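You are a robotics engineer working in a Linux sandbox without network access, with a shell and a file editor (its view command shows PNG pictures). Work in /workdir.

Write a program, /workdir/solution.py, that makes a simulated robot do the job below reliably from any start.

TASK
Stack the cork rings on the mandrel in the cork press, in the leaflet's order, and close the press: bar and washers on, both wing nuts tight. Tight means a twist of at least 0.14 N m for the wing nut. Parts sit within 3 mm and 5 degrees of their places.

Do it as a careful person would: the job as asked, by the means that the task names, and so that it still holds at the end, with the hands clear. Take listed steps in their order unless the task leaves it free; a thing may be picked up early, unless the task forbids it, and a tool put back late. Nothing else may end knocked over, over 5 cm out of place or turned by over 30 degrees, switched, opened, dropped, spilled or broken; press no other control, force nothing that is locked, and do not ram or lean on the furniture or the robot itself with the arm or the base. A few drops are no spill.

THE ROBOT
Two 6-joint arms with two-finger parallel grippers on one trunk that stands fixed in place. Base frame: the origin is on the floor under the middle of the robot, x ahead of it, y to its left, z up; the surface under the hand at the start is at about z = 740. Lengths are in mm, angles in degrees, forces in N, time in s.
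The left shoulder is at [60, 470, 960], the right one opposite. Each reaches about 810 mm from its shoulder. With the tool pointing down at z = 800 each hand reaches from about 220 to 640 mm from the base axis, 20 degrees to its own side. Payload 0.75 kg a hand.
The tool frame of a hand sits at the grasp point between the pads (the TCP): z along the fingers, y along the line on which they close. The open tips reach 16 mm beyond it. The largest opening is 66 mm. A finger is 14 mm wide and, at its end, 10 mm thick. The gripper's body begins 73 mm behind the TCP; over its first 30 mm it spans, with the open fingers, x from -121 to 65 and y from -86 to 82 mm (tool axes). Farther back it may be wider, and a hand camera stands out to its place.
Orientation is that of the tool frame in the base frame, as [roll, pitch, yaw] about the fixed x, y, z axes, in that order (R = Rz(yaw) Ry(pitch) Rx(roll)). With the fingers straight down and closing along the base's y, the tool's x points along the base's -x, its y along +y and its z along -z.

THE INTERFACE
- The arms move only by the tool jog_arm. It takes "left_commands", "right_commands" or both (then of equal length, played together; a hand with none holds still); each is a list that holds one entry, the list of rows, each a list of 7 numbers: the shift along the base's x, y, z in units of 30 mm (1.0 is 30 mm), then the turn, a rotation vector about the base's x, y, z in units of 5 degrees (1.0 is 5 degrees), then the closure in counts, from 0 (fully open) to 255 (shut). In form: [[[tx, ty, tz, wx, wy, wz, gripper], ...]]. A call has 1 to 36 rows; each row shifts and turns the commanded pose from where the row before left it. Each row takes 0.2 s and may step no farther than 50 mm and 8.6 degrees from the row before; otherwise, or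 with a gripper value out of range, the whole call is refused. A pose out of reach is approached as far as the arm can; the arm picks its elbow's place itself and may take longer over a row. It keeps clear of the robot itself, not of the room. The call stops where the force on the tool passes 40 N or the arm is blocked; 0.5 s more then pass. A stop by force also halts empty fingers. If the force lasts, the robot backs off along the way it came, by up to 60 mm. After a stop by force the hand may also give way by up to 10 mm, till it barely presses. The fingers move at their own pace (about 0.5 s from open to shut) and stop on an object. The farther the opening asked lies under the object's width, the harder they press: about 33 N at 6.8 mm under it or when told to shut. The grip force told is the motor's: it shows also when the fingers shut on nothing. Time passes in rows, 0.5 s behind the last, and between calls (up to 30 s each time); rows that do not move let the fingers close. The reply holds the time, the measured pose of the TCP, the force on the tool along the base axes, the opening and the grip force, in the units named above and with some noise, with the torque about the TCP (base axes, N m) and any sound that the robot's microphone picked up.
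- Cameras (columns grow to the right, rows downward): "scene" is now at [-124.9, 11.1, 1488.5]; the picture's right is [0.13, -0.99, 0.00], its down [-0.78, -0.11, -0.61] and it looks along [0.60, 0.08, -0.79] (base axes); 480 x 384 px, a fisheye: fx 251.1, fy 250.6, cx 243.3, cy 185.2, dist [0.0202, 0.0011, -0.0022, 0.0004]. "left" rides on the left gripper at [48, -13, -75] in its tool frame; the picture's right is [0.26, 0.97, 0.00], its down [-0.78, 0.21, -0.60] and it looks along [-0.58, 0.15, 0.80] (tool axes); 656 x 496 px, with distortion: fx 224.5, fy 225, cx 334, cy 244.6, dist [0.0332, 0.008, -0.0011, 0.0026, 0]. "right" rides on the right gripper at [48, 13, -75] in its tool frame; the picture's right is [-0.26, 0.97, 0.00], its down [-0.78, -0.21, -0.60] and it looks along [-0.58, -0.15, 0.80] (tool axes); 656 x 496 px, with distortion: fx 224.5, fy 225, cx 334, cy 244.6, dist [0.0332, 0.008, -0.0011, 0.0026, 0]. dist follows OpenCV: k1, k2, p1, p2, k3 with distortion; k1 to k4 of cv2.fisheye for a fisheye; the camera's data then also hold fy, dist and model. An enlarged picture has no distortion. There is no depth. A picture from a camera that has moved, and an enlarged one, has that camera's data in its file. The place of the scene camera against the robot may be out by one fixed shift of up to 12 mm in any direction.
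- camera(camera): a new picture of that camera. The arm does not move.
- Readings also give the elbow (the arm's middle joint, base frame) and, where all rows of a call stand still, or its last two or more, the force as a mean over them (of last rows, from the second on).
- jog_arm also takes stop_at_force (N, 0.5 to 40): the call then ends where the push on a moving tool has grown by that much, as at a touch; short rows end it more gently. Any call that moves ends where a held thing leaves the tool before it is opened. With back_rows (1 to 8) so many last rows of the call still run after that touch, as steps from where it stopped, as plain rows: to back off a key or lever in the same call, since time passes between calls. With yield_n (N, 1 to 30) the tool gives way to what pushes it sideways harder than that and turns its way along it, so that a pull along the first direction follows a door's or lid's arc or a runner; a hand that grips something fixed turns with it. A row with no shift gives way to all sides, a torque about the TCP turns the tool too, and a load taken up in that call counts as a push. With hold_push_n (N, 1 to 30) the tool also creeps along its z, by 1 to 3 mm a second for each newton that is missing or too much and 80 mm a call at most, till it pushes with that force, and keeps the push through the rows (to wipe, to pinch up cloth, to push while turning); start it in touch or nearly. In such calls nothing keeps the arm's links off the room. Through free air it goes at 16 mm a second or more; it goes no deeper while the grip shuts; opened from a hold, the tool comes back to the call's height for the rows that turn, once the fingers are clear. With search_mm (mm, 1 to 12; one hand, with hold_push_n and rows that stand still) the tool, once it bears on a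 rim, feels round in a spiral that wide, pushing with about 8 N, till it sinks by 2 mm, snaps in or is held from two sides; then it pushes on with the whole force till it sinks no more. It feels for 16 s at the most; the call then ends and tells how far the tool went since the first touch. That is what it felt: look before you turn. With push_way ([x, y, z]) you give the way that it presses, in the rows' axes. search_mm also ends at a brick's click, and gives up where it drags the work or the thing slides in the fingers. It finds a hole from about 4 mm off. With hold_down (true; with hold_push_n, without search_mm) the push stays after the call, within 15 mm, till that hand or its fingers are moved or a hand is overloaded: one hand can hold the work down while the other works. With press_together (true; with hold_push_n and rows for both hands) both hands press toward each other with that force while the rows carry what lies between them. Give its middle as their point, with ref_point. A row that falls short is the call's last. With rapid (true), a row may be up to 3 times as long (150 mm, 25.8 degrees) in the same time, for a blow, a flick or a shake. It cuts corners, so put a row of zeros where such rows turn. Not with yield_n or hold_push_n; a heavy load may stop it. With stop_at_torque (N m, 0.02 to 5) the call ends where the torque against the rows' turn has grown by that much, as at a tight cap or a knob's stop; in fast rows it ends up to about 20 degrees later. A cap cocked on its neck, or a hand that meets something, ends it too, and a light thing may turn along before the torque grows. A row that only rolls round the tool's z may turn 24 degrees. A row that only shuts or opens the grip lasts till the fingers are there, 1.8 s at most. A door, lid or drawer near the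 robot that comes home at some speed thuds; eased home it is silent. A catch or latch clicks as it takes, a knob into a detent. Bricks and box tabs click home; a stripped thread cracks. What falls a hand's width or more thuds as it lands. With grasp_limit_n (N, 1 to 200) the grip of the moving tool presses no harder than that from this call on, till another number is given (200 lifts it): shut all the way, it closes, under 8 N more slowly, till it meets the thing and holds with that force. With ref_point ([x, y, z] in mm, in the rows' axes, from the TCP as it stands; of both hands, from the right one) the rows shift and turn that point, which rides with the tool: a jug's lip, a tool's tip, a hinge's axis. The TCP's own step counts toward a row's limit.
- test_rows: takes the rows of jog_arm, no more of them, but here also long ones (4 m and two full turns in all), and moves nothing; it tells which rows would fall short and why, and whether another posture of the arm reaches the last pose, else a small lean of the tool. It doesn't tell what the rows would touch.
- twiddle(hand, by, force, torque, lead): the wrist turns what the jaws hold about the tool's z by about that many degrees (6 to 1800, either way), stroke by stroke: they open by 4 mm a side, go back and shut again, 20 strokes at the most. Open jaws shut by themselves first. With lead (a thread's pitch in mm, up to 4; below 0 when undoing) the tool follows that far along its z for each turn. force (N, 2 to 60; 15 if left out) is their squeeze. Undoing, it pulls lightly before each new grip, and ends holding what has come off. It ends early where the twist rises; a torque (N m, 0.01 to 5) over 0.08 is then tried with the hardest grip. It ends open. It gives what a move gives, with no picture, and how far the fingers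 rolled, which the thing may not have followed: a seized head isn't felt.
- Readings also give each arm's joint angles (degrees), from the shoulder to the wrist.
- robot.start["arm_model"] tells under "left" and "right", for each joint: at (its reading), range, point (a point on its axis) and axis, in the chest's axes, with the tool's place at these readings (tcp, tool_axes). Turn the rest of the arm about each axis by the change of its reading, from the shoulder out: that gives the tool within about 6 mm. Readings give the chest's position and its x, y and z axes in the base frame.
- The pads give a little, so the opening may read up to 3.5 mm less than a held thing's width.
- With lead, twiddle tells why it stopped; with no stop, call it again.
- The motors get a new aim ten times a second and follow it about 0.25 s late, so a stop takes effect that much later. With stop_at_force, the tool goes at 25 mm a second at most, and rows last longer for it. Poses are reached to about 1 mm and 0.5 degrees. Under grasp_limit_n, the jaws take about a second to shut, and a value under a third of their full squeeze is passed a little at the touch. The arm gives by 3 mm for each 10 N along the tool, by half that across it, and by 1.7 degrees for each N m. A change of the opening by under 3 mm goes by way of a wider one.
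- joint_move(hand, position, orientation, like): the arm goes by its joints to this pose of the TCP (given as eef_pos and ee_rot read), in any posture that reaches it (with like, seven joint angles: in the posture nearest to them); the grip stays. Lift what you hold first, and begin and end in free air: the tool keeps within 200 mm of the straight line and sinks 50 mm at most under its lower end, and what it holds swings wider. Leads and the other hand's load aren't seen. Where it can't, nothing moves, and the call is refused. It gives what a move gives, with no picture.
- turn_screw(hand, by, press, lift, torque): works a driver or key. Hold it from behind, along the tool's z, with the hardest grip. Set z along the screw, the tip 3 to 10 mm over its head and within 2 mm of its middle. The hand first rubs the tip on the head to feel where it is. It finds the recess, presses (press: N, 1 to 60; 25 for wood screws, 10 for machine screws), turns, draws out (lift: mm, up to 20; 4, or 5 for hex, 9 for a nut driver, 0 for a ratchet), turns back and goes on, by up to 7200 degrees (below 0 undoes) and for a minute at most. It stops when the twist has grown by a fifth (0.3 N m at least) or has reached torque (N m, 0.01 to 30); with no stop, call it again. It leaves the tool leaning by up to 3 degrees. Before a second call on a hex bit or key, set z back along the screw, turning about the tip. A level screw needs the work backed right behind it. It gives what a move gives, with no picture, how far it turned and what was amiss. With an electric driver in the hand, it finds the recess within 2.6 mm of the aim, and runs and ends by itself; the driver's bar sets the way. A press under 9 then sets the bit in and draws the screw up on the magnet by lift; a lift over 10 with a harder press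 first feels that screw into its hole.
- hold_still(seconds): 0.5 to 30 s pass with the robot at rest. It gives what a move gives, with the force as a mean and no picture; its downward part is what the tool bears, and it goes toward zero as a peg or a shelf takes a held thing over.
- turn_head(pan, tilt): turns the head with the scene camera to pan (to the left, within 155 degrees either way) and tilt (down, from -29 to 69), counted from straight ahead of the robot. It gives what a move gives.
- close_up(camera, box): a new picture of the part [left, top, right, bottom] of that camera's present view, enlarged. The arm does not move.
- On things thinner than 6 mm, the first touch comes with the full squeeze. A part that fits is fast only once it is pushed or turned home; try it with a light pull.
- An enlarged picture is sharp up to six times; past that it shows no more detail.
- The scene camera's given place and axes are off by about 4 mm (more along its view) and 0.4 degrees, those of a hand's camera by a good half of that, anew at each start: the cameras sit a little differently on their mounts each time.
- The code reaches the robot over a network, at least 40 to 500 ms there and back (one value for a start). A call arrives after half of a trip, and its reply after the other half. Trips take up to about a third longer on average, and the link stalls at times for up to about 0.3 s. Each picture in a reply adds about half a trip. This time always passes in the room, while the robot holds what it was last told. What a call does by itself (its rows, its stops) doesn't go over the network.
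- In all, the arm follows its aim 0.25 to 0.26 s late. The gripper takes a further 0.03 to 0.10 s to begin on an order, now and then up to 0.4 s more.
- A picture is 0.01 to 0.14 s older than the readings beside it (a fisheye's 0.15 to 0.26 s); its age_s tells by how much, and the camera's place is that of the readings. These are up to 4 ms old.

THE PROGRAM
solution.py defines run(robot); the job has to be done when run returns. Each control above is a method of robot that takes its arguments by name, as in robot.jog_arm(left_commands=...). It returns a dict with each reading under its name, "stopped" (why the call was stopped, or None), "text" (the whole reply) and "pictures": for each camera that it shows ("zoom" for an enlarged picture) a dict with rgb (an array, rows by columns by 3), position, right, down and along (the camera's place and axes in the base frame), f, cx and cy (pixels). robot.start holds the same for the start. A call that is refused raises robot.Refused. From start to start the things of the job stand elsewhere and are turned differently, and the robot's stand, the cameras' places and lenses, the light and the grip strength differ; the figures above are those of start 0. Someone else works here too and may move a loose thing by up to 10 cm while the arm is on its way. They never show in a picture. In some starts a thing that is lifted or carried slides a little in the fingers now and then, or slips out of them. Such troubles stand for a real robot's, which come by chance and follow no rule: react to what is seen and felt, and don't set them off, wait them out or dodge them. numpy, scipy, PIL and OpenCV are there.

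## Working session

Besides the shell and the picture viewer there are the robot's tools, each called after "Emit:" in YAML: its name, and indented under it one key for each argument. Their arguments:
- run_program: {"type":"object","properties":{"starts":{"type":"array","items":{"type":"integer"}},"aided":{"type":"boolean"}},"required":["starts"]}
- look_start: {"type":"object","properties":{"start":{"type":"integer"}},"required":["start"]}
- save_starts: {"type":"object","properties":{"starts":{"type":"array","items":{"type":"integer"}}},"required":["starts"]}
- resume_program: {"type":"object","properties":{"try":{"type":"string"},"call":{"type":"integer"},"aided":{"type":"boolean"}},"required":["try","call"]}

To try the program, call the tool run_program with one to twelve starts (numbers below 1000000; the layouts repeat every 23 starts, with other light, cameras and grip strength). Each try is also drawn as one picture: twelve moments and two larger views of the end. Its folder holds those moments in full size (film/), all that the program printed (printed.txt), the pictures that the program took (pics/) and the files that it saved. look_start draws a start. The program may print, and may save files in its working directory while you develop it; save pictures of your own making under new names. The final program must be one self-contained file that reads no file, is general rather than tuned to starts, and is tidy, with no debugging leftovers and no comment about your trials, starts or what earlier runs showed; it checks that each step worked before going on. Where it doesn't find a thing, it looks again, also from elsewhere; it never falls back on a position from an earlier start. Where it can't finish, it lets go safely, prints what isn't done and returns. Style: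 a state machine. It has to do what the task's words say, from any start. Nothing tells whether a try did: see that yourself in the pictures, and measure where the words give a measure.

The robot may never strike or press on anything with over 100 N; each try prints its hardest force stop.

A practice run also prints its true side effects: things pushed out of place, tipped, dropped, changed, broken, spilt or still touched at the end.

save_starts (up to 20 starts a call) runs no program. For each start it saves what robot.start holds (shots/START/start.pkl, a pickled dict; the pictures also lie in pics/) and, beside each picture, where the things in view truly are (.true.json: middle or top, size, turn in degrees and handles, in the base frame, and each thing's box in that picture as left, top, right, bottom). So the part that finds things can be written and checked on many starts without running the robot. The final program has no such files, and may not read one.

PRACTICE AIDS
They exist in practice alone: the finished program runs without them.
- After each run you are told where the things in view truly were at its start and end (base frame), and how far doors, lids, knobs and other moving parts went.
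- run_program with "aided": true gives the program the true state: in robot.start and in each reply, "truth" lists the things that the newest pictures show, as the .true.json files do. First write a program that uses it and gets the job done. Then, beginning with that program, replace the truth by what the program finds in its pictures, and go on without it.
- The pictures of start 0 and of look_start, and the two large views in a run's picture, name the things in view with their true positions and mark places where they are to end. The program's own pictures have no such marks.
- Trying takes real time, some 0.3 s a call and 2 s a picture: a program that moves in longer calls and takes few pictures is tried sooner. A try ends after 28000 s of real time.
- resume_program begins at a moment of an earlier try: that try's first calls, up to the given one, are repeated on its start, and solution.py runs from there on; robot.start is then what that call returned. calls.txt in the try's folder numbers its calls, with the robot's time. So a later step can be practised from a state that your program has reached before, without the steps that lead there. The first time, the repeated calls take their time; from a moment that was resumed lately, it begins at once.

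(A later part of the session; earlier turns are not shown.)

View /workdir/runs/002_start1/pics/000_scene.png

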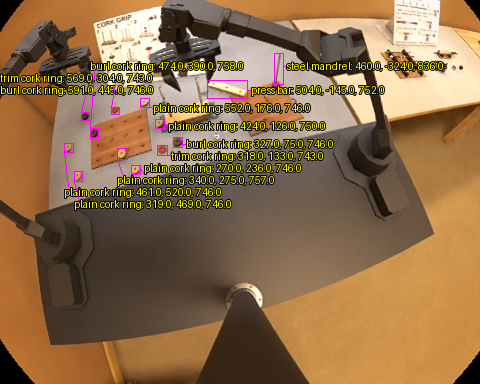

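```bash
cd /workdir; python3 -c "
import json,pickle
for s in range(12):
    d=json.load(open(f'shots/{s}/pics/000_scene.true.json'))
    st=pickle.load(open(f'shots/{s}/start.pkl','rb'))
    print('---',s, st['left_eef_pos'], st['right_eef_pos'], st['head pan, tilt'], st['pictures']['scene']['position'], list(st.keys())[-6:])
    for t in sorted(d['things'],key=lambda t:t['name']):
        print('  ',t['name'],t['centre'],t['size'],t['yaw'],t['tilt'],t['foot_top_z'], {k:v for k,v in t.items() if k not in ('name','centre','size','yaw','tilt','foot_top_z','box')})
"
```

```text
--- 0 [298.8, 187.4, 1109.3] [280.7, -76.0, 1068.0] [7.7, 52.4] [-124.9   11.1 1488.5] ['right_joint angles', 'right_elbow', 'chest position', 'chest axes', 'head pan, tilt', 'pictures']
   burl cork ring [622.0, 222.0, 746.0] [31.0, 31.0, 13.0] -25.0 0 [740.0, 753.0] {}
   burl cork ring [436.0, 211.0, 754.0] [31.0, 31.0, 13.0] -26.0 0 [748.0, 761.0] {}
   burl cork ring [513.0, 499.0, 746.0] [31.0, 31.0, 13.0] 70.0 0 [740.0, 753.0] {}
   plain cork ring [480.0, 349.0, 754.0] [31.0, 31.0, 13.0] -119.0 0 [748.0, 761.0] {}
   plain cork ring [328.0, 322.0, 746.0] [31.0, 31.0, 13.0] 160.0 0 [740.0, 753.0] {}
   plain cork ring [387.0, 113.0, 746.0] [31.0, 31.0, 13.0] 162.0 0 [740.0, 753.0] {}
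   plain cork ring [523.0, 285.0, 754.0] [31.0, 31.0, 13.0] 92.0 0 [748.0, 761.0] {}
   plain cork ring [370.0, 253.0, 753.0] [31.0, 31.0, 13.0] 113.0 27 [738.0, 768.0] {}
   plain cork ring [596.0, -93.0, 746.0] [31.0, 31.0, 13.0] 133.0 0 [740.0, 753.0] {}
   press bar [319.0, -30.0, 747.0] [156.0, 30.0, 14.0] 57.0 0 [740.0, 754.0] {}
   steel mandrel [499.0, -281.0, 836.0] [6.0, 6.0, 176.0] 86.0 0 [748.0, 924.0] {}
   trim cork ring [620.0, 23.0, 743.0] [31.0, 31.0, 6.0] 71.0 0 [740.0, 746.0] {}
   trim cork ring [307.0, 109.0, 743.0] [31.0, 31.0, 6.0] 124.0 0 [740.0, 746.0] {}
   trim cork ring [706.0, 246.0, 743.0] [31.0, 31.0, 6.0] 91.0 0 [740.0, 746.0] {}
   wide washer [475.0, -148.0, 756.0] [23.0, 23.0, 2.0] -42.0 37 [745.0, 767.0] {}
   wide washer [593.0, -204.0, 741.0] [23.0, 23.0, 2.0] -34.0 0 [740.0, 742.0] {}
--- 1 [435.1, 299.2, 1039.4] [289.3, -17.3, 1035.7] [-16.8, 68.8] [-148.9  -17.6 1467.8] ['right_joint angles', 'right_elbow', 'chest position', 'chest axes', 'head pan, tilt', 'pictures']
   burl cork ring [591.0, 445.0, 746.0] [31.0, 31.0, 13.0] -141.0 0 [740.0, 753.0] {}
   burl cork ring [327.0, 75.0, 746.0] [31.0, 31.0, 13.0] 105.0 0 [740.0, 753.0] {}
   burl cork ring [474.0, 390.0, 758.0] [31.0, 31.0, 13.0] 86.0 14 [747.0, 769.0] {}
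   plain cork ring [270.0, 236.0, 746.0] [31.0, 31.0, 13.0] -123.0 0 [740.0, 753.0] {}
   plain cork ring [461.0, 520.0, 746.0] [31.0, 31.0, 13.0] 109.0 0 [740.0, 753.0] {}
   plain cork ring [340.0, 275.0, 757.0] [31.0, 31.0, 13.0] -125.0 12 [748.0, 767.0] {}
   plain cork ring [424.0, 126.0, 750.0] [31.0, 31.0, 13.0] -13.0 15 [739.0, 761.0] {}
   plain cork ring [552.0, 176.0, 746.0] [31.0, 31.0, 13.0] 104.0 0 [740.0, 753.0] {}
   plain cork ring [319.0, 469.0, 746.0] [31.0, 31.0, 13.0] -150.0 0 [740.0, 753.0] {}
   press bar [504.0, -145.0, 752.0] [156.0, 30.0, 14.0] 47.0 4 [740.0, 765.0] {}
   steel mandrel [460.0, -324.0, 836.0] [6.0, 6.0, 176.0] 97.0 0 [748.0, 924.0] {}
   trim cork ring [318.0, 133.0, 743.0] [31.0, 31.0, 6.0] -108.0 0 [740.0, 746.0] {}
   trim cork ring [514.0, 100.0, 743.0] [31.0, 31.0, 6.0] 40.0 0 [740.0, 746.0] {}
   trim cork ring [569.0, 304.0, 743.0] [31.0, 31.0, 6.0] -55.0 0 [740.0, 746.0] {}
   wide washer [385.0, -373.0, 746.0] [23.0, 23.0, 2.0] -90.0 27 [740.0, 753.0] {}
   wide washer [333.0, -96.0, 741.0] [23.0, 23.0, 2.0] 90.0 0 [740.0, 742.0] {}
--- 2 [325.4, 142.4, 1037.7] [259.3, -127.0, 1100.7] [11.9, 42.0] [-115.6   19.3 1504.5] ['right_joint angles', 'right_elbow', 'chest position', 'chest axes', 'head pan, tilt', 'pictures']
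   burl cork ring [477.0, 408.0, 754.0] [31.0, 31.0, 13.0] -107.0 0 [748.0, 761.0] {}
   burl cork ring [463.0, 485.0, 746.0] [31.0, 31.0, 13.0] 22.0 0 [740.0, 753.0] {}
   burl cork ring [448.0, 182.0, 754.0] [31.0, 31.0, 13.0] 168.0 0 [748.0, 761.0] {}
   plain cork ring [356.0, 138.0, 746.0] [31.0, 31.0, 13.0] -16.0 0 [740.0, 753.0] {}
   plain cork ring [339.0, 55.0, 746.0] [31.0, 31.0, 13.0] 179.0 0 [740.0, 753.0] {}
   plain cork ring [402.0, 242.0, 758.0] [31.0, 31.0, 13.0] 161.0 14 [748.0, 768.0] {}
   plain cork ring [367.0, 305.0, 751.0] [31.0, 31.0, 13.0] -4.0 20 [740.0, 763.0] {}
   plain cork ring [411.0, -68.0, 746.0] [31.0, 31.0, 13.0] 48.0 0 [740.0, 753.0] {}
   plain cork ring [576.0, 70.0, 746.0] [31.0, 31.0, 13.0] -133.0 0 [740.0, 753.0] {}
   press bar [420.0, -238.0, 760.0] [156.0, 30.0, 14.0] -110.0 23 [748.0, 772.0] {}
   steel mandrel [537.0, -306.0, 836.0] [6.0, 6.0, 176.0] 91.0 0 [748.0, 924.0] {}
   trim cork ring [625.0, 294.0, 743.0] [31.0, 31.0, 6.0] -129.0 0 [740.0, 746.0] {}
   trim cork ring [621.0, 140.0, 743.0] [31.0, 31.0, 6.0] 16.0 0 [740.0, 746.0] {}
   trim cork ring [488.0, 135.0, 746.0] [31.0, 31.0, 6.0] -29.0 9 [739.0, 752.0] {}
   wide washer [607.0, -257.0, 741.0] [23.0, 23.0, 2.0] 155.0 0 [740.0, 742.0] {}
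   wide washer [401.0, 27.0, 741.0] [23.0, 23.0, 2.0] 37.0 0 [740.0, 742.0] {}
--- 3 [342.3, 89.7, 1036.9] [358.6, -215.7, 1067.4] [-5.3, 58.9] [-132.7   -6.9 1479.4] ['right_joint angles', 'right_elbow', 'chest position', 'chest axes', 'head pan, tilt', 'pictures']
   burl cork ring [270.0, 284.0, 746.0] [31.0, 31.0, 13.0] 37.0 0 [740.0, 753.0] {}
   burl cork ring [327.0, 403.0, 746.0] [31.0, 31.0, 13.0] 67.0 0 [740.0, 753.0] {}
   burl cork ring [274.0, 220.0, 746.0] [31.0, 31.0, 13.0] 112.0 0 [740.0, 753.0] {}
   plain cork ring [460.0, 155.0, 754.0] [31.0, 31.0, 13.0] 91.0 0 [748.0, 761.0] {}
   plain cork ring [550.0, 66.0, 746.0] [31.0, 31.0, 13.0] -17.0 0 [740.0, 753.0] {}
   plain cork ring [327.0, 41.0, 746.0] [31.0, 31.0, 13.0] -174.0 0 [740.0, 753.0] {}
   plain cork ring [623.0, 373.0, 746.0] [31.0, 31.0, 13.0] -112.0 0 [740.0, 753.0] {}
   plain cork ring [269.0, 60.0, 746.0] [31.0, 31.0, 13.0] -109.0 0 [740.0, 753.0] {}
   plain cork ring [594.0, 247.0, 746.0] [31.0, 31.0, 13.0] 85.0 0 [740.0, 753.0] {}
   press bar [523.0, -463.0, 747.0] [156.0, 30.0, 14.0] -28.0 0 [740.0, 754.0] {}
   steel mandrel [512.0, -360.0, 836.0] [6.0, 6.0, 176.0] 93.0 0 [748.0, 924.0] {}
   trim cork ring [394.0, 183.0, 751.0] [31.0, 31.0, 6.0] 144.0 0 [748.0, 754.0] {}
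   trim cork ring [533.0, 127.0, 748.0] [31.0, 31.0, 6.0] -138.0 18 [738.0, 758.0] {}
   trim cork ring [472.0, 42.0, 746.0] [31.0, 31.0, 6.0] -105.0 9 [740.0, 752.0] {}
   wide washer [288.0, -60.0, 741.0] [23.0, 23.0, 2.0] 60.0 0 [740.0, 742.0] {}
   wide washer [423.0, -417.0, 741.0] [23.0, 23.0, 2.0] 20.0 0 [740.0, 742.0] {}
--- 4 [313.5, 164.8, 1037.3] [274.6, -94.5, 1092.9] [11.8, 62.3] [-138.4   14.3 1475.2] ['right_joint angles', 'right_elbow', 'chest position', 'chest axes', 'head pan, tilt', 'pictures']
   burl cork ring [654.0, 352.0, 746.0] [31.0, 31.0, 13.0] -68.0 0 [740.0, 753.0] {}
   burl cork ring [501.0, 353.0, 754.0] [31.0, 31.0, 13.0] 20.0 0 [748.0, 761.0] {}
   burl cork ring [545.0, 432.0, 746.0] [31.0, 31.0, 13.0] -83.0 0 [740.0, 753.0] {}
   plain cork ring [715.0, 290.0, 746.0] [31.0, 31.0, 13.0] 90.0 0 [740.0, 753.0] {}
   plain cork ring [418.0, -53.0, 746.0] [31.0, 31.0, 13.0] -157.0 0 [740.0, 753.0] {}
   plain cork ring [620.0, 49.0, 746.0] [31.0, 31.0, 13.0] 74.0 0 [740.0, 753.0] {}
   plain cork ring [418.0, 340.0, 751.0] [31.0, 31.0, 13.0] -16.0 20 [739.0, 764.0] {}
   plain cork ring [511.0, 295.0, 754.0] [31.0, 31.0, 13.0] 47.0 0 [748.0, 761.0] {}
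   plain cork ring [366.0, 229.0, 746.0] [31.0, 31.0, 13.0] 160.0 0 [740.0, 753.0] {}
   press bar [469.0, -485.0, 747.0] [156.0, 30.0, 14.0] -56.0 0 [740.0, 754.0] {}
   steel mandrel [617.0, -380.0, 836.0] [6.0, 6.0, 176.0] 92.0 0 [748.0, 924.0] {}
   trim cork ring [419.0, 50.0, 743.0] [31.0, 31.0, 6.0] 2.0 0 [740.0, 746.0] {}
   trim cork ring [506.0, 97.0, 743.0] [31.0, 31.0, 6.0] 127.0 0 [740.0, 746.0] {}
   trim cork ring [401.0, 397.0, 743.0] [31.0, 31.0, 6.0] -16.0 0 [740.0, 746.0] {}
   wide washer [540.0, -151.0, 741.0] [23.0, 23.0, 2.0] 41.0 0 [740.0, 742.0] {}
   wide washer [423.0, 14.0, 741.0] [23.0, 23.0, 2.0] -5.0 0 [740.0, 742.0] {}
--- 5 [285.0, 58.9, 1090.2] [290.7, -203.2, 1106.5] [0.9, 31.4] [-1.0590e+02  1.5000e+00  1.5226e+03] ['right_joint angles', 'right_elbow', 'chest position', 'chest axes', 'head pan, tilt', 'pictures']
   burl cork ring [463.0, 49.0, 746.0] [31.0, 31.0, 13.0] -115.0 0 [740.0, 753.0] {}
   burl cork ring [640.0, 82.0, 746.0] [31.0, 31.0, 13.0] 14.0 0 [740.0, 753.0] {}
   burl cork ring [640.0, -124.0, 746.0] [31.0, 31.0, 13.0] 91.0 0 [740.0, 753.0] {}
   plain cork ring [319.0, 279.0, 746.0] [31.0, 31.0, 13.0] -167.0 0 [740.0, 753.0] {}
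   plain cork ring [433.0, 404.0, 746.0] [31.0, 31.0, 13.0] -63.0 0 [740.0, 753.0] {}
   plain cork ring [611.0, 189.0, 746.0] [31.0, 31.0, 13.0] -68.0 0 [740.0, 753.0] {}
   plain cork ring [405.0, 4.0, 746.0] [31.0, 31.0, 13.0] -154.0 0 [740.0, 753.0] {}
   plain cork ring [352.0, -118.0, 746.0] [31.0, 31.0, 13.0] -76.0 0 [740.0, 753.0] {}
   plain cork ring [567.0, -17.0, 746.0] [31.0, 31.0, 13.0] -44.0 0 [740.0, 753.0] {}
   press bar [372.0, -215.0, 747.0] [156.0, 30.0, 14.0] -172.0 0 [740.0, 754.0] {}
   steel mandrel [488.0, -394.0, 836.0] [6.0, 6.0, 176.0] 99.0 0 [748.0, 924.0] {}
   trim cork ring [379.0, 225.0, 751.0] [31.0, 31.0, 6.0] 124.0 0 [748.0, 754.0] {}
   trim cork ring [335.0, -25.0, 743.0] [31.0, 31.0, 6.0] -132.0 0 [740.0, 746.0] {}
   trim cork ring [516.0, 297.0, 751.0] [31.0, 31.0, 6.0] -147.0 0 [748.0, 754.0] {}
   wide washer [511.0, -296.0, 746.0] [23.0, 23.0, 2.0] -13.0 26 [739.0, 754.0] {}
   wide washer [409.0, -510.0, 741.0] [23.0, 23.0, 2.0] -43.0 0 [740.0, 742.0] {}
--- 6 [271.9, 100.5, 1104.6] [319.5, -153.1, 1037.8] [-23.7, 42.2] [-121.7  -37.5 1504.1] ['right_joint angles', 'right_elbow', 'chest position', 'chest axes', 'head pan, tilt', 'pictures']
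   burl cork ring [599.0, 212.0, 746.0] [31.0, 31.0, 13.0] 40.0 0 [740.0, 753.0] {}
   burl cork ring [340.0, -33.0, 746.0] [31.0, 31.0, 13.0] -27.0 0 [740.0, 753.0] {}
   burl cork ring [468.0, 69.0, 754.0] [31.0, 31.0, 13.0] -69.0 0 [748.0, 761.0] {}
   plain cork ring [373.0, 120.0, 759.0] [31.0, 31.0, 13.0] 131.0 18 [748.0, 770.0] {}
   plain cork ring [285.0, 308.0, 746.0] [31.0, 31.0, 13.0] 79.0 0 [740.0, 753.0] {}
   plain cork ring [280.0, -206.0, 746.0] [31.0, 31.0, 13.0] 74.0 0 [740.0, 753.0] {}
   plain cork ring [529.0, 106.0, 752.0] [31.0, 31.0, 13.0] -24.0 24 [738.0, 766.0] {}
   plain cork ring [462.0, 173.0, 754.0] [31.0, 31.0, 13.0] -45.0 0 [748.0, 761.0] {}
   plain cork ring [526.0, -186.0, 746.0] [31.0, 31.0, 13.0] -34.0 0 [740.0, 753.0] {}
   press bar [511.0, -320.0, 755.0] [156.0, 30.0, 14.0] 135.0 0 [748.0, 762.0] {}
   trim cork ring [614.0, -111.0, 743.0] [31.0, 31.0, 6.0] -81.0 0 [740.0, 746.0] {}
   trim cork ring [531.0, -80.0, 743.0] [31.0, 31.0, 6.0] 105.0 0 [740.0, 746.0] {}
   trim cork ring [271.0, 111.0, 743.0] [31.0, 31.0, 6.0] -89.0 0 [740.0, 746.0] {}
   wide washer [492.0, -257.0, 741.0] [23.0, 23.0, 2.0] -125.0 0 [740.0, 742.0] {}
   wing nut [275.0, -408.0, 749.0] [38.0, 14.0, 19.0] -31.0 0 [740.0, 759.0] {}
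   wing nut [345.0, -190.0, 749.0] [38.0, 14.0, 19.0] -164.0 0 [740.0, 759.0] {}
--- 7 [395.5, 339.3, 1064.7] [349.1, -57.0, 1035.8] [-6.4, 39.0] [-111.6  -10.7 1509.4] ['right_joint angles', 'right_elbow', 'chest position', 'chest axes', 'head pan, tilt', 'pictures']
   burl cork ring [351.0, 238.0, 760.0] [31.0, 31.0, 13.0] -13.0 23 [748.0, 772.0] {}
   burl cork ring [482.0, 396.0, 746.0] [31.0, 31.0, 13.0] -99.0 0 [740.0, 753.0] {}
   burl cork ring [371.0, -139.0, 750.0] [31.0, 31.0, 13.0] 110.0 12 [739.0, 760.0] {}
   plain cork ring [459.0, 70.0, 746.0] [31.0, 31.0, 13.0] 110.0 0 [740.0, 753.0] {}
   plain cork ring [281.0, 365.0, 757.0] [31.0, 31.0, 13.0] 13.0 15 [746.0, 768.0] {}
   plain cork ring [268.0, 37.0, 746.0] [31.0, 31.0, 13.0] -119.0 0 [740.0, 753.0] {}
   plain cork ring [324.0, 160.0, 754.0] [31.0, 31.0, 13.0] -119.0 0 [748.0, 761.0] {}
   plain cork ring [312.0, 421.0, 746.0] [31.0, 31.0, 13.0] -153.0 0 [740.0, 753.0] {}
   plain cork ring [459.0, 242.0, 751.0] [31.0, 31.0, 13.0] -175.0 17 [740.0, 762.0] {}
   press bar [488.0, -126.0, 747.0] [156.0, 30.0, 14.0] -148.0 0 [740.0, 754.0] {}
   steel mandrel [423.0, -360.0, 836.0] [6.0, 6.0, 176.0] 88.0 0 [748.0, 924.0] {}
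   trim cork ring [561.0, -7.0, 743.0] [31.0, 31.0, 6.0] -12.0 0 [740.0, 746.0] {}
   trim cork ring [565.0, 290.0, 743.0] [31.0, 31.0, 6.0] -70.0 0 [740.0, 746.0] {}
   trim cork ring [421.0, 331.0, 755.0] [31.0, 31.0, 6.0] -97.0 13 [747.0, 762.0] {}
   wide washer [283.0, 87.0, 741.0] [23.0, 23.0, 2.0] 171.0 0 [740.0, 742.0] {}
   wide washer [331.0, -146.0, 741.0] [23.0, 23.0, 2.0] 22.0 0 [740.0, 742.0] {}
--- 8 [313.9, 274.9, 1141.6] [346.2, -73.3, 1036.9] [6.6, 52.5] [-124.8    9.5 1488.4] ['right_joint angles', 'right_elbow', 'chest position', 'chest axes', 'head pan, tilt', 'pictures']
   burl cork ring [401.0, 504.0, 746.0] [31.0, 31.0, 13.0] -20.0 0 [740.0, 753.0] {}
   burl cork ring [461.0, 208.0, 753.0] [31.0, 31.0, 13.0] 32.0 27 [737.0, 768.0] {}
   burl cork ring [316.0, -1.0, 746.0] [31.0, 31.0, 13.0] -79.0 0 [740.0, 753.0] {}
   plain cork ring [344.0, 150.0, 746.0] [31.0, 31.0, 13.0] -46.0 0 [740.0, 753.0] {}
   plain cork ring [600.0, 533.0, 746.0] [31.0, 31.0, 13.0] -135.0 0 [740.0, 753.0] {}
   plain cork ring [316.0, 70.0, 746.0] [31.0, 31.0, 13.0] -93.0 0 [740.0, 753.0] {}
   plain cork ring [289.0, 516.0, 746.0] [31.0, 31.0, 13.0] -25.0 0 [740.0, 753.0] {}
   plain cork ring [521.0, 70.0, 746.0] [31.0, 31.0, 13.0] -48.0 0 [740.0, 753.0] {}
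   plain cork ring [412.0, 370.0, 754.0] [31.0, 31.0, 13.0] -80.0 0 [748.0, 761.0] {}
   press bar [567.0, -69.0, 747.0] [156.0, 30.0, 14.0] 89.0 0 [740.0, 754.0] {}
   steel mandrel [440.0, -300.0, 836.0] [6.0, 6.0, 176.0] 75.0 0 [748.0, 924.0] {}
   trim cork ring [265.0, 146.0, 743.0] [31.0, 31.0, 6.0] -80.0 0 [740.0, 746.0] {}
   trim cork ring [345.0, 261.0, 754.0] [31.0, 31.0, 6.0] 60.0 12 [748.0, 761.0] {}
   trim cork ring [519.0, 289.0, 754.0] [31.0, 31.0, 6.0] -116.0 14 [746.0, 762.0] {}
   wide washer [479.0, 123.0, 741.0] [23.0, 23.0, 2.0] -101.0 0 [740.0, 742.0] {}
   wide washer [359.0, -222.0, 749.0] [23.0, 23.0, 2.0] 18.0 0 [748.0, 750.0] {}
--- 9 [326.1, 139.0, 1038.0] [363.8, -204.5, 1037.5] [-2.2, 33.5] [-107.1   -3.8 1518.9] ['right_joint angles', 'right_elbow', 'chest position', 'chest axes', 'head pan, tilt', 'pictures']
   burl cork ring [347.0, 198.0, 746.0] [31.0, 31.0, 13.0] -117.0 0 [740.0, 753.0] {}
   burl cork ring [335.0, 331.0, 746.0] [31.0, 31.0, 13.0] 88.0 0 [740.0, 753.0] {}
   burl cork ring [643.0, 443.0, 746.0] [31.0, 31.0, 13.0] -155.0 0 [740.0, 753.0] {}
   plain cork ring [438.0, 476.0, 746.0] [31.0, 31.0, 13.0] -112.0 0 [740.0, 753.0] {}
   plain cork ring [561.0, 169.0, 752.0] [31.0, 31.0, 13.0] -110.0 23 [739.0, 766.0] {}
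   plain cork ring [575.0, 7.0, 746.0] [31.0, 31.0, 13.0] 53.0 0 [740.0, 753.0] {}
   plain cork ring [662.0, 365.0, 746.0] [31.0, 31.0, 13.0] 68.0 0 [740.0, 753.0] {}
   plain cork ring [386.0, -33.0, 746.0] [31.0, 31.0, 13.0] 77.0 0 [740.0, 753.0] {}
   plain cork ring [310.0, 55.0, 746.0] [31.0, 31.0, 13.0] -3.0 0 [740.0, 753.0] {}
   press bar [398.0, -368.0, 755.0] [156.0, 30.0, 14.0] 157.0 0 [748.0, 762.0] {}
   steel mandrel [541.0, -366.0, 836.0] [6.0, 6.0, 176.0] 92.0 0 [748.0, 924.0] {}
   trim cork ring [322.0, -19.0, 743.0] [31.0, 31.0, 6.0] 90.0 0 [740.0, 746.0] {}
   trim cork ring [475.0, 421.0, 749.0] [31.0, 31.0, 6.0] 166.0 24 [739.0, 760.0] {}
   trim cork ring [626.0, 74.0, 743.0] [31.0, 31.0, 6.0] 17.0 0 [740.0, 746.0] {}
   wide washer [376.0, -109.0, 741.0] [23.0, 23.0, 2.0] 110.0 0 [740.0, 742.0] {}
   wide washer [589.0, -394.0, 741.0] [23.0, 23.0, 2.0] 157.0 0 [740.0, 742.0] {}
--- 10 [266.1, 118.2, 1085.9] [330.1, -126.2, 1036.6] [7.2, 32.2] [-107.1   12.5 1521.2] ['right_joint angles', 'right_elbow', 'chest position', 'chest axes', 'head pan, tilt', 'pictures']
   burl cork ring [611.0, 255.0, 746.0] [31.0, 31.0, 13.0] -120.0 0 [740.0, 753.0] {}
   burl cork ring [568.0, 340.0, 746.0] [31.0, 31.0, 13.0] 71.0 0 [740.0, 753.0] {}
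   burl cork ring [327.0, -13.0, 746.0] [31.0, 31.0, 13.0] -159.0 0 [740.0, 753.0] {}
   plain cork ring [460.0, 169.0, 754.0] [31.0, 31.0, 13.0] -18.0 0 [748.0, 761.0] {}
   plain cork ring [567.0, 124.0, 746.0] [31.0, 31.0, 13.0] -63.0 0 [740.0, 753.0] {}
   plain cork ring [509.0, 419.0, 746.0] [31.0, 31.0, 13.0] -83.0 0 [740.0, 753.0] {}
   plain cork ring [285.0, 306.0, 746.0] [31.0, 31.0, 13.0] -18.0 0 [740.0, 753.0] {}
   plain cork ring [471.0, 333.0, 758.0] [31.0, 31.0, 13.0] -28.0 13 [747.0, 769.0] {}
   plain cork ring [342.0, -98.0, 746.0] [31.0, 31.0, 13.0] -95.0 0 [740.0, 753.0] {}
   press bar [498.0, -183.0, 756.0] [156.0, 30.0, 14.0] -142.0 9 [740.0, 772.0] {}
   steel mandrel [496.0, -358.0, 836.0] [6.0, 6.0, 176.0] 90.0 0 [748.0, 924.0] {}
   trim cork ring [531.0, 8.0, 743.0] [31.0, 31.0, 6.0] 139.0 0 [740.0, 746.0] {}
   trim cork ring [320.0, 235.0, 749.0] [31.0, 31.0, 6.0] 42.0 21 [738.0, 759.0] {}
   trim cork ring [302.0, 65.0, 743.0] [31.0, 31.0, 6.0] 139.0 0 [740.0, 746.0] {}
   wide washer [290.0, -151.0, 741.0] [23.0, 23.0, 2.0] -63.0 0 [740.0, 742.0] {}
   wing nut [279.0, -201.0, 749.0] [38.0, 14.0, 19.0] 146.0 0 [740.0, 759.0] {}
--- 11 [412.1, 351.8, 1088.0] [289.9, -15.6, 1056.9] [4.1, 68.8] [-146.4    4.4 1467.8] ['right_joint angles', 'right_elbow', 'chest position', 'chest axes', 'head pan, tilt', 'pictures']
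   burl cork ring [333.0, 289.0, 746.0] [31.0, 31.0, 13.0] -20.0 0 [740.0, 753.0] {}
   burl cork ring [410.0, 487.0, 754.0] [31.0, 31.0, 13.0] 71.0 0 [748.0, 761.0] {}
   burl cork ring [539.0, 411.0, 754.0] [31.0, 31.0, 13.0] -77.0 0 [748.0, 761.0] {}
   plain cork ring [342.0, 608.0, 746.0] [31.0, 31.0, 13.0] 19.0 0 [740.0, 753.0] {}
   plain cork ring [545.0, 213.0, 746.0] [31.0, 31.0, 13.0] -64.0 0 [740.0, 753.0] {}
   plain cork ring [646.0, 388.0, 746.0] [31.0, 31.0, 13.0] -42.0 0 [740.0, 753.0] {}
   plain cork ring [341.0, 712.0, 746.0] [31.0, 31.0, 13.0] 95.0 0 [740.0, 753.0] {}
   plain cork ring [311.0, 429.0, 746.0] [31.0, 31.0, 13.0] 178.0 0 [740.0, 753.0] {}
   plain cork ring [580.0, 274.0, 746.0] [31.0, 31.0, 13.0] 170.0 0 [740.0, 753.0] {}
   press bar [599.0, -46.0, 752.0] [156.0, 30.0, 14.0] 136.0 5 [740.0, 765.0] {}
   steel mandrel [534.0, -134.0, 836.0] [6.0, 6.0, 176.0] 90.0 0 [748.0, 924.0] {}
   trim cork ring [474.0, 667.0, 743.0] [31.0, 31.0, 6.0] -91.0 0 [740.0, 746.0] {}
   trim cork ring [475.0, 438.0, 756.0] [31.0, 31.0, 6.0] -100.0 19 [746.0, 766.0] {}
   trim cork ring [414.0, 637.0, 743.0] [31.0, 31.0, 6.0] -37.0 0 [740.0, 746.0] {}
   wide washer [419.0, 94.0, 741.0] [23.0, 23.0, 2.0] -149.0 0 [740.0, 742.0] {}
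   wing nut [549.0, -262.0, 749.0] [38.0, 14.0, 19.0] -116.0 0 [740.0, 759.0] {}
```

Emit:
save_starts:
  starts: [12,13,14,15,16,17,18,19,20,21,22]

```text
shots/12: start.pkl, pics/000_scene.true.json, pics/000_right.true.json, pics/000_left.true.json
shots/13: start.pkl, pics/000_scene.true.json, pics/000_right.true.json, pics/000_left.true.json
shots/14: start.pkl, pics/000_scene.true.json, pics/000_right.true.json, pics/000_left.true.json
shots/15: start.pkl, pics/000_scene.true.json, pics/000_right.true.json, pics/000_left.true.json
shots/16: start.pkl, pics/000_scene.true.json, pics/000_right.true.json, pics/000_left.true.json
shots/17: start.pkl, pics/000_scene.true.json, pics/000_right.true.json, pics/000_left.true.json
shots/18: start.pkl, pics/000_scene.true.json, pics/000_right.true.json, pics/000_left.true.json
shots/19: start.pkl, pics/000_scene.true.json, pics/000_right.true.json, pics/000_left.true.json
shots/20: start.pkl, pics/000_scene.true.json, pics/000_right.true.json, pics/000_left.true.json
shots/21: start.pkl, pics/000_scene.true.json, pics/000_right.true.json, pics/000_left.true.json
shots/22: start.pkl, pics/000_scene.true.json, pics/000_right.true.json, pics/000_left.true.json
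```

```bash
cd /workdir; cat > solution.py <<'EOF'
import numpy as np, pickle
from scipy.spatial.transform import Rotation as Rot
def run(robot):
    s=robot.start
    print(s.keys()); print(s.get('arm_model'))
    print([m for m in dir(robot) if not m.startswith('_')])
    tl=np.array([250,560,1100.]); tr=np.array([250,-560,1100.])
    dl=tl-np.array(s['left_eef_pos']); dr=tr-np.array(s['right_eef_pos'])
    n=14
    r=robot.jog_arm(left_commands=[[list(dl/n/30)+[0,0,0,0]]*n], right_commands=[[list(dr/n/30)+[0,0,0,0]]*n])
    print(r['text']); print(r['pictures'].keys())
    r=robot.turn_head(pan=0,tilt=48); print(r['text'], r['pictures'].keys())
    r=robot.camera(camera='scene'); print(r['text'])
    out=[r]
    for box in [[200,90,320,186],[220,100,300,164],[200,150,280,214],[130,140,250,236],[260,140,380,236]]:
        r=robot.close_up(camera='scene',box=box); print(r['text'], {k:(v if k!='rgb' else v.shape) for k,v in r['pictures']['zoom'].items()})
        out.append(r)
    pickle.dump(out,open('out.pkl','wb'))
EOF
```

```text
(no output)
```

Emit:
run_program:
  starts: [0]
  aided: true

```text
start 0: the program ran to its end; ended at 6 s after 8 calls; force stops 0; side effects: none; picture: runs/004_start0/film.png
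truly, at the start (base frame, mm): burl cork ring middle [622.0, 222.0, 746.0], turned -25.0 degrees; burl cork ring middle [436.0, 211.0, 754.0], turned -26.0 degrees; trim cork ring middle [620.0, 23.0, 743.0], turned 71.0 degrees; plain cork ring middle [480.0, 349.0, 754.0], turned -119.0 degrees; plain cork ring middle [328.0, 322.0, 746.0], turned 160.0 degrees; plain cork ring middle [387.0, 113.0, 746.0], turned 162.0 degrees; trim cork ring middle [307.0, 109.0, 743.0], turned 124.0 degrees; plain cork ring middle [523.0, 285.0, 754.0], turned 92.0 degrees; plain cork ring middle [370.0, 253.0, 753.0], turned 113.0 degrees; plain cork ring middle [596.0, -93.0, 746.0], turned 133.0 degrees; trim cork ring middle [706.0, 246.0, 743.0], turned 91.0 degrees; burl cork ring middle [513.0, 499.0, 746.0], turned 70.0 degrees; steel mandrel middle [499.0, -281.0, 836.0], turned 86.0 degrees; press bar middle [319.0, -30.0, 747.0], turned 57.0 degrees; wide washer middle [475.0, -148.0, 756.0], turned -42.0 degrees; wide washer middle [593.0, -204.0, 741.0], turned -34.0 degrees
truly, at the end (base frame, mm): burl cork ring middle [622.0, 222.0, 746.0], turned -25.0 degrees; burl cork ring middle [436.0, 211.0, 754.0], turned -26.0 degrees; plain cork ring middle [480.0, 349.0, 754.0], turned -119.0 degrees; plain cork ring middle [328.0, 322.0, 746.0], turned 160.0 degrees; plain cork ring middle [387.0, 113.0, 746.0], turned 162.0 degrees; trim cork ring middle [307.0, 109.0, 743.0], turned 124.0 degrees; plain cork ring middle [523.0, 285.0, 754.0], turned 92.0 degrees; plain cork ring middle [370.0, 253.0, 753.0], turned 113.0 degrees; plain cork ring middle [596.0, -93.0, 746.0], turned 133.0 degrees; trim cork ring middle [706.0, 246.0, 743.0], turned 91.0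 degrees; burl cork ring middle [513.0, 499.0, 746.0], turned 70.0 degrees; steel mandrel middle [499.0, -281.0, 836.0], turned 86.0 degrees; press bar middle [319.0, -30.0, 747.0], turned 57.0 degrees; wide washer middle [475.0, -148.0, 756.0], turned -42.0 degrees; wide washer middle [593.0, -204.0, 741.0], turned -34.0 degrees; wing nut middle [405.0, 38.0, 749.0], turned -112.0 degrees
low a turn about the tool's z of: [200.0, -140.0]
chest position: [-0.1, 0.6, 960.6]
chest axes: [[1.0, 0.0, 0.0], [0.0, 1.0, 0.0], [0.0, 0.0, 1.0]]
head pan, tilt: [7.7, 52.4]
dict_keys([])
t: 4.7
left_eef_pos: [250.8, 560.9, 1103.6]
left_ee_rot: [-179.4, -0.5, 180.0]
left_wrist_force: [-4.0, -2.6, -3.8]
left_ft_torque: [0.01, 0.1, 0.03]
left_opening: 66.1
left_finger_force: 0.1
left_joint angles: [-25.8, -26.8, 0.0, 107.4, 0.4, 100.1, -25.8]
left_elbow: [-15.3, 434.9, 1253.6]
right_eef_pos: [244.5, -561.1, 1105.0]
right_ee_rot: [179.5, 0.0, -180.0]
right_wrist_force: [-3.7, 3.1, -4.7]
right_ft_torque: [-0.09, -0.09, -0.05]
right_opening: 66.0
right_finger_force: 0.0
right_joint angles: [-26.6, -28.1, 0.0, 108.1, 0.4, 100.3, -26.6]
right_elbow: [-19.3, -429.3, 1252.4]
chest position: [-0.1, 0.6, 960.6]
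chest axes: [[1.0, 0.0, 0.0], [0.0, 1.0, 0.0], [0.0, 0.0, 1.0]]
head pan, tilt: [-0.1, 48.0] dict_keys([])
taken
3.73 times; it has an f, cx and cy of its own {'position': array([-1.193e+02, -2.000e-01,  1.495e+03]), 'right': array([-0.0016, -1.    ,  0.    ]), 'down': array([-0.7432,  0.0012, -0.6691]), 'along': array([ 0.6691, -0.0011, -0.7432]), 'f': 936.3, 'cx': 170.5, 'cy': 430.5, 'age_s': 0.226, 'rgb': (480, 480, 3)}
5.71 times; it has an f, cx and cy of its own {'position': array([-1.193e+02, -2.000e-01,  1.495e+03]), 'right': array([-0.0016, -1.    ,  0.    ]), 'down': array([-0.7432,  0.0012, -0.6691]), 'along': array([ 0.6691, -0.0011, -0.7432]), 'f': 1433.0, 'cx': 138.1, 'cy': 557.7, 'age_s': 0.216, 'rgb': (480, 480, 3)}
5.91 times; it has an f, cx and cy of its own {'position': array([-1.193e+02, -2.000e-01,  1.495e+03]), 'right': array([-0.0016, -1.    ,  0.    ]), 'down': array([-0.7432,  0.0012, -0.6691]), 'along': array([ 0.6691, -0.0011, -0.7432]), 'f': 1485.1, 'cx': 259.9, 'cy': 259.1, 'age_s': 0.216, 'rgb': (480, 480, 3)}
3.70 times; it has an f, cx and cy of its own {'position': array([-1.193e+02, -2.000e-01,  1.495e+03]), 'right': array([-0.0016, -1.    ,  0.    ]), 'down': array([-0.7432,  0.0012, -0.6691]), 'along': array([ 0.6691, -0.0011, -0.7432]), 'f': 929.8, 'cx': 454.6, 'cy': 228.4, 'age_s': 0.215, 'rgb': (480, 480, 3)}
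3.52 times; it has an f, cx and cy of its own {'position': array([-1.193e+02, -2.000e-01,  1.495e+03]), 'right': array([-0.0016, -1.    ,  0.    ]), 'down': array([-0.7432,  0.0012, -0.6691]), 'along': array([ 0.6691, -0.0011, -0.7432]), 'f': 883.5, 'cx': -58.8, 'cy': 228.3, 'age_s': 0.225, 'rgb': (480, 480, 3)}
```

```bash
cd /workdir; ls -R runs/004_start0; head -40 runs/004_start0/printed.txt; cat runs/004_start0/calls.txt | cut -c1-300
```

```text
runs/004_start0:
calls.txt
film
film.png
out.pkl
pics
printed.txt
solution.py

runs/004_start0/film:
00_0s.png
01_0s.png
02_0s.png
03_5s.png
04_5s.png
05_5s.png
06_5s.png
07_5s.png
08_5s.png
09_6s.png
10_6s.png
11_6s.png

runs/004_start0/pics:
000_left.json
000_left.png
000_right.json
000_right.png
000_scene.json
000_scene.png
003_scene.json
003_scene.png
004_zoom.json
004_zoom.png
005_zoom.json
005_zoom.png
006_zoom.json
006_zoom.png
007_zoom.json
007_zoom.png
008_zoom.json
008_zoom.png
dict_keys(['stopped', 'text', 't', 'left_eef_pos', 'left_ee_rot', 'left_wrist_force', 'left_ft_torque', 'left_opening', 'left_finger_force', 'left_joint angles', 'left_elbow', 'right_eef_pos', 'right_ee_rot', 'right_wrist_force', 'right_ft_torque', 'right_opening', 'right_finger_force', 'right_joint angles', 'right_elbow', 'chest position', 'chest axes', 'head pan, tilt', 'truth', 'pictures', 'arm_model'])
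{'left': {'at': [49.55, 3.63, 0.01, 76.04, -0.03, 100.93, 49.43], 'range': [[-175.0, 175.0], [-104.0, 70.0], [0.0, 0.0], [2.0, 178.0], [-175.0, 175.0], [-105.0, 126.0], [-175.0, 175.0]], 'point': [[60.0, 470.0, -48.0], [60.0, 470.0, 0.0], [60.0, 470.0, 0.0], [110.9, 410.3, 295.6], [238.5, 260.6, 331.5], [302.4, 185.7, 349.4], [301.7, 186.6, 244.7]], 'axis': [[0.0, 0.0, -1.0], [0.761, 0.6488, 0.0], [0.0, 0.0, 0.0], [0.761, 0.6488, 0.0], [-0.6383, 0.7486, -0.1793], [0.7609, 0.6489, 0.0006], [0.0064, -0.0084, 0.9999]], 'slides': [False, False, False, False, False, False, False], 'tcp': [301.2, 187.4, 149.7], 'tool_axes': [[-1.0, 0.0012, 0.0056], [0.0012, 1.0, 0.0084], [-0.0056, 0.0084, -1.0]]}, 'right': {'at': [60.85, 19.83, 0.0, 61.32, 0.03, 99.67, 60.75], 'range': [[-175.0, 175.0], [-104.0, 70.0], [0.0, 0.0], [2.0, 178.0], [-175.0, 175.0], [-105.0, 126.0], [-175.0, 175.0]], 'point': [[60.0, -470.0, -48.1], [60.0, -470.0, 0.0], [60.0, -470.0, 0.0], [136.9, -332.2, 262.0], [233.1, -159.6, 292.8], [281.3, -73.3, 308.2], [280.5, -74.6, 203.5]], 'axis': [[0.0, 0.0, 1.0], [-0.8733, 0.4871, 0.0], [0.0, 0.0, 0.0], [-0.8733, 0.4871, 0.0], [0.4813, 0.8629, 0.1539], [-0.8734, 0.4871, 0.0004], [-0.0073, -0.0122, -0.9999]], 'slides': [False, False, False, False, False, False, False], 'tcp': [279.9, -75.7, 108.5], 'tool_axes': [[-1.0, -0.0009, 0.0065], [-0.001, 0.9999, -0.0122], [-0.0065, -0.0122, -0.9999]]}}
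['Refused', 'start']
t: 3.4
left_eef_pos: [250.7, 559.5, 1102.4]
left_ee_rot: [-179.4, -0.6, 179.9]
left_wrist_force: [-2.9, -2.4, -3.6]
left_ft_torque: [-0.11, 0.21, 0.03]
left_opening: 66.1
left_finger_force: 0.0
left_joint angles: [-25.4, -26.9, 0.0, 107.6, 0.4, 100.1, -25.5]
left_elbow: [-13.6, 437.4, 1252.3]
right_eef_pos: [245.7, -558.7, 1104.6]
right_ee_rot: [179.5, 0.0, -179.8]
right_wrist_force: [-3.9, 2.1, -5.2]
right_ft_torque: [-0.13, -0.1, -0.02]
right_opening: 66.0
right_finger_force: 0.0
right_joint angles: [-26.2, -28.2, 0.0, 108.2, 0.4, 100.2, -26.4]
right_elbow: [-17.7, -432.8, 1255.3]
left joints allow a turn about the tool's z of: [150.0, -200.0]
right joints allow a turn about the tool's z of: [200.0, -140.0]
chest position: [-0.1, 0.6, 960.6]
chest axes: [[1.0, 0.0, 0.0], [0.0, 1.0, 0.0], [0.0, 0.0, 1.0]]
head pan, tilt: [7.7, 52.4]
dict_keys([])
t: 4.7
left_eef_pos: [250.8, 560.9, 1103.6]
left_ee_rot: [-179.4, -0.5, 180.0]
left_wrist_force: [-4.0, -2.6, -3.8]
left_ft_torque: [0.01, 0.1, 0.03]
left_opening: 66.1
left_finger_force: 0.1
left_joint angles: [-25.8, -26.8, 0.0, 107.4, 0.4, 100.1, -25.8]
left_elbow: [-15.3, 434.9, 1253.6]
right_eef_pos: [244.5, -561.1, 1105.0]
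right_ee_rot: [179.5, 0.0, -180.0]
right_wrist_force: [-3.7, 3.1, -4.7]
right_ft_torque: [-0.09, -0.09, -0.05]
right_opening: 66.0
1 3.4 s jog_arm
2 4.7 s turn_head
3 4.8 s camera
4 5.0 s close_up
5 5.2 s close_up
6 5.4 s close_up
7 5.6 s close_up
8 5.8 s close_up
```

View /workdir/runs/004_start0/film.png

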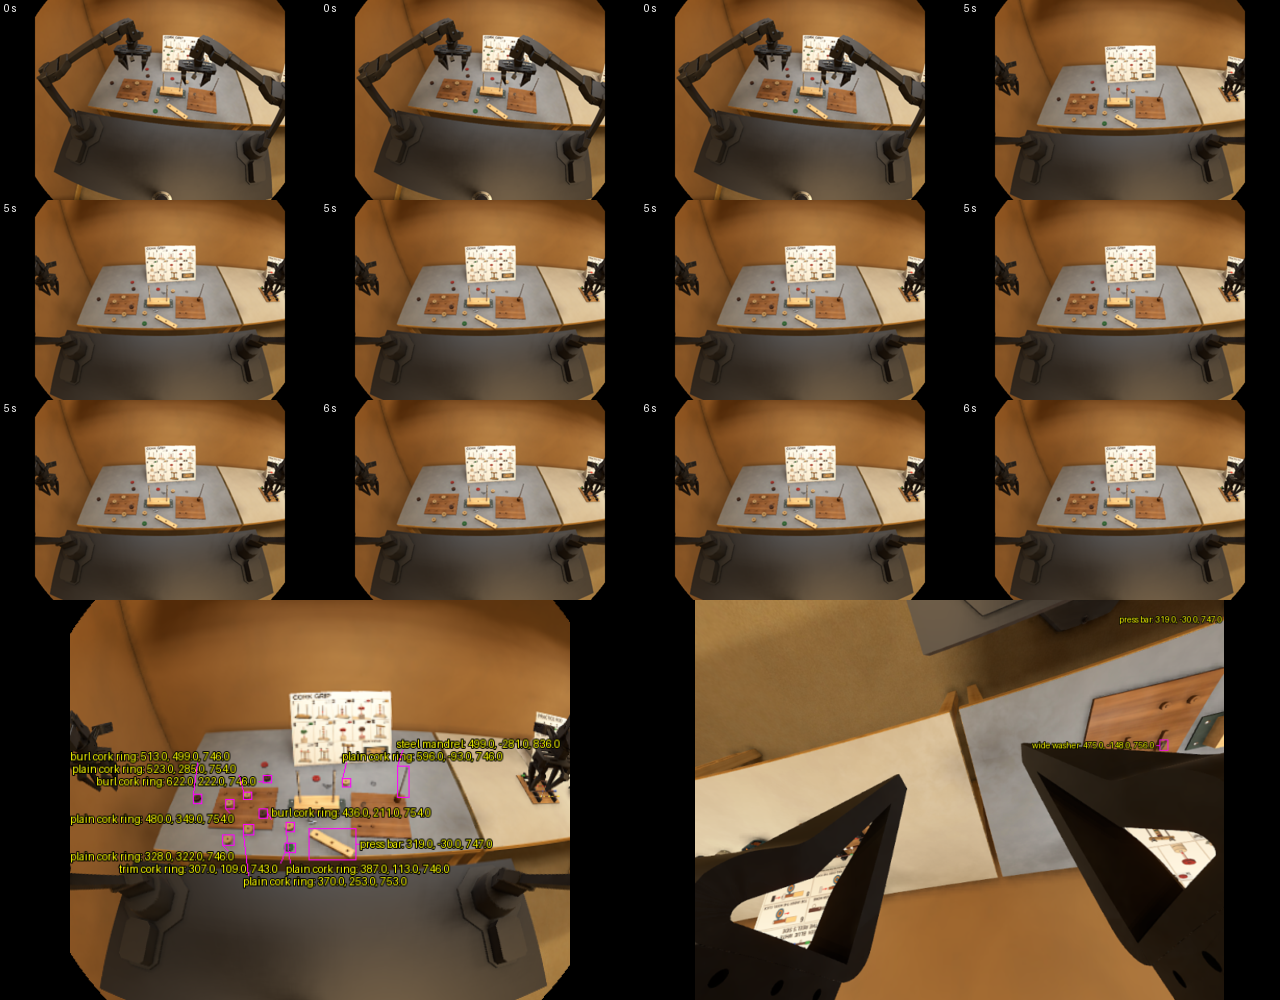

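```bash
cd /workdir; python3 -c "
from PIL import Image
ims=[Image.open(f'runs/004_start0/pics/00{i}_zoom.png') for i in range(4,9)]
ims[0].resize((1200,1200),Image.LANCZOS).save('pics/a.png')
W=Image.new('RGB',(1920,1280))
for k,i in enumerate([2,3,4]):
    W.paste(ims[i].resize((640,640),Image.LANCZOS),(640*k,0))
W.crop((0,0,1920,640)).save('pics/b.png')
"
```

```text
(no output)
```

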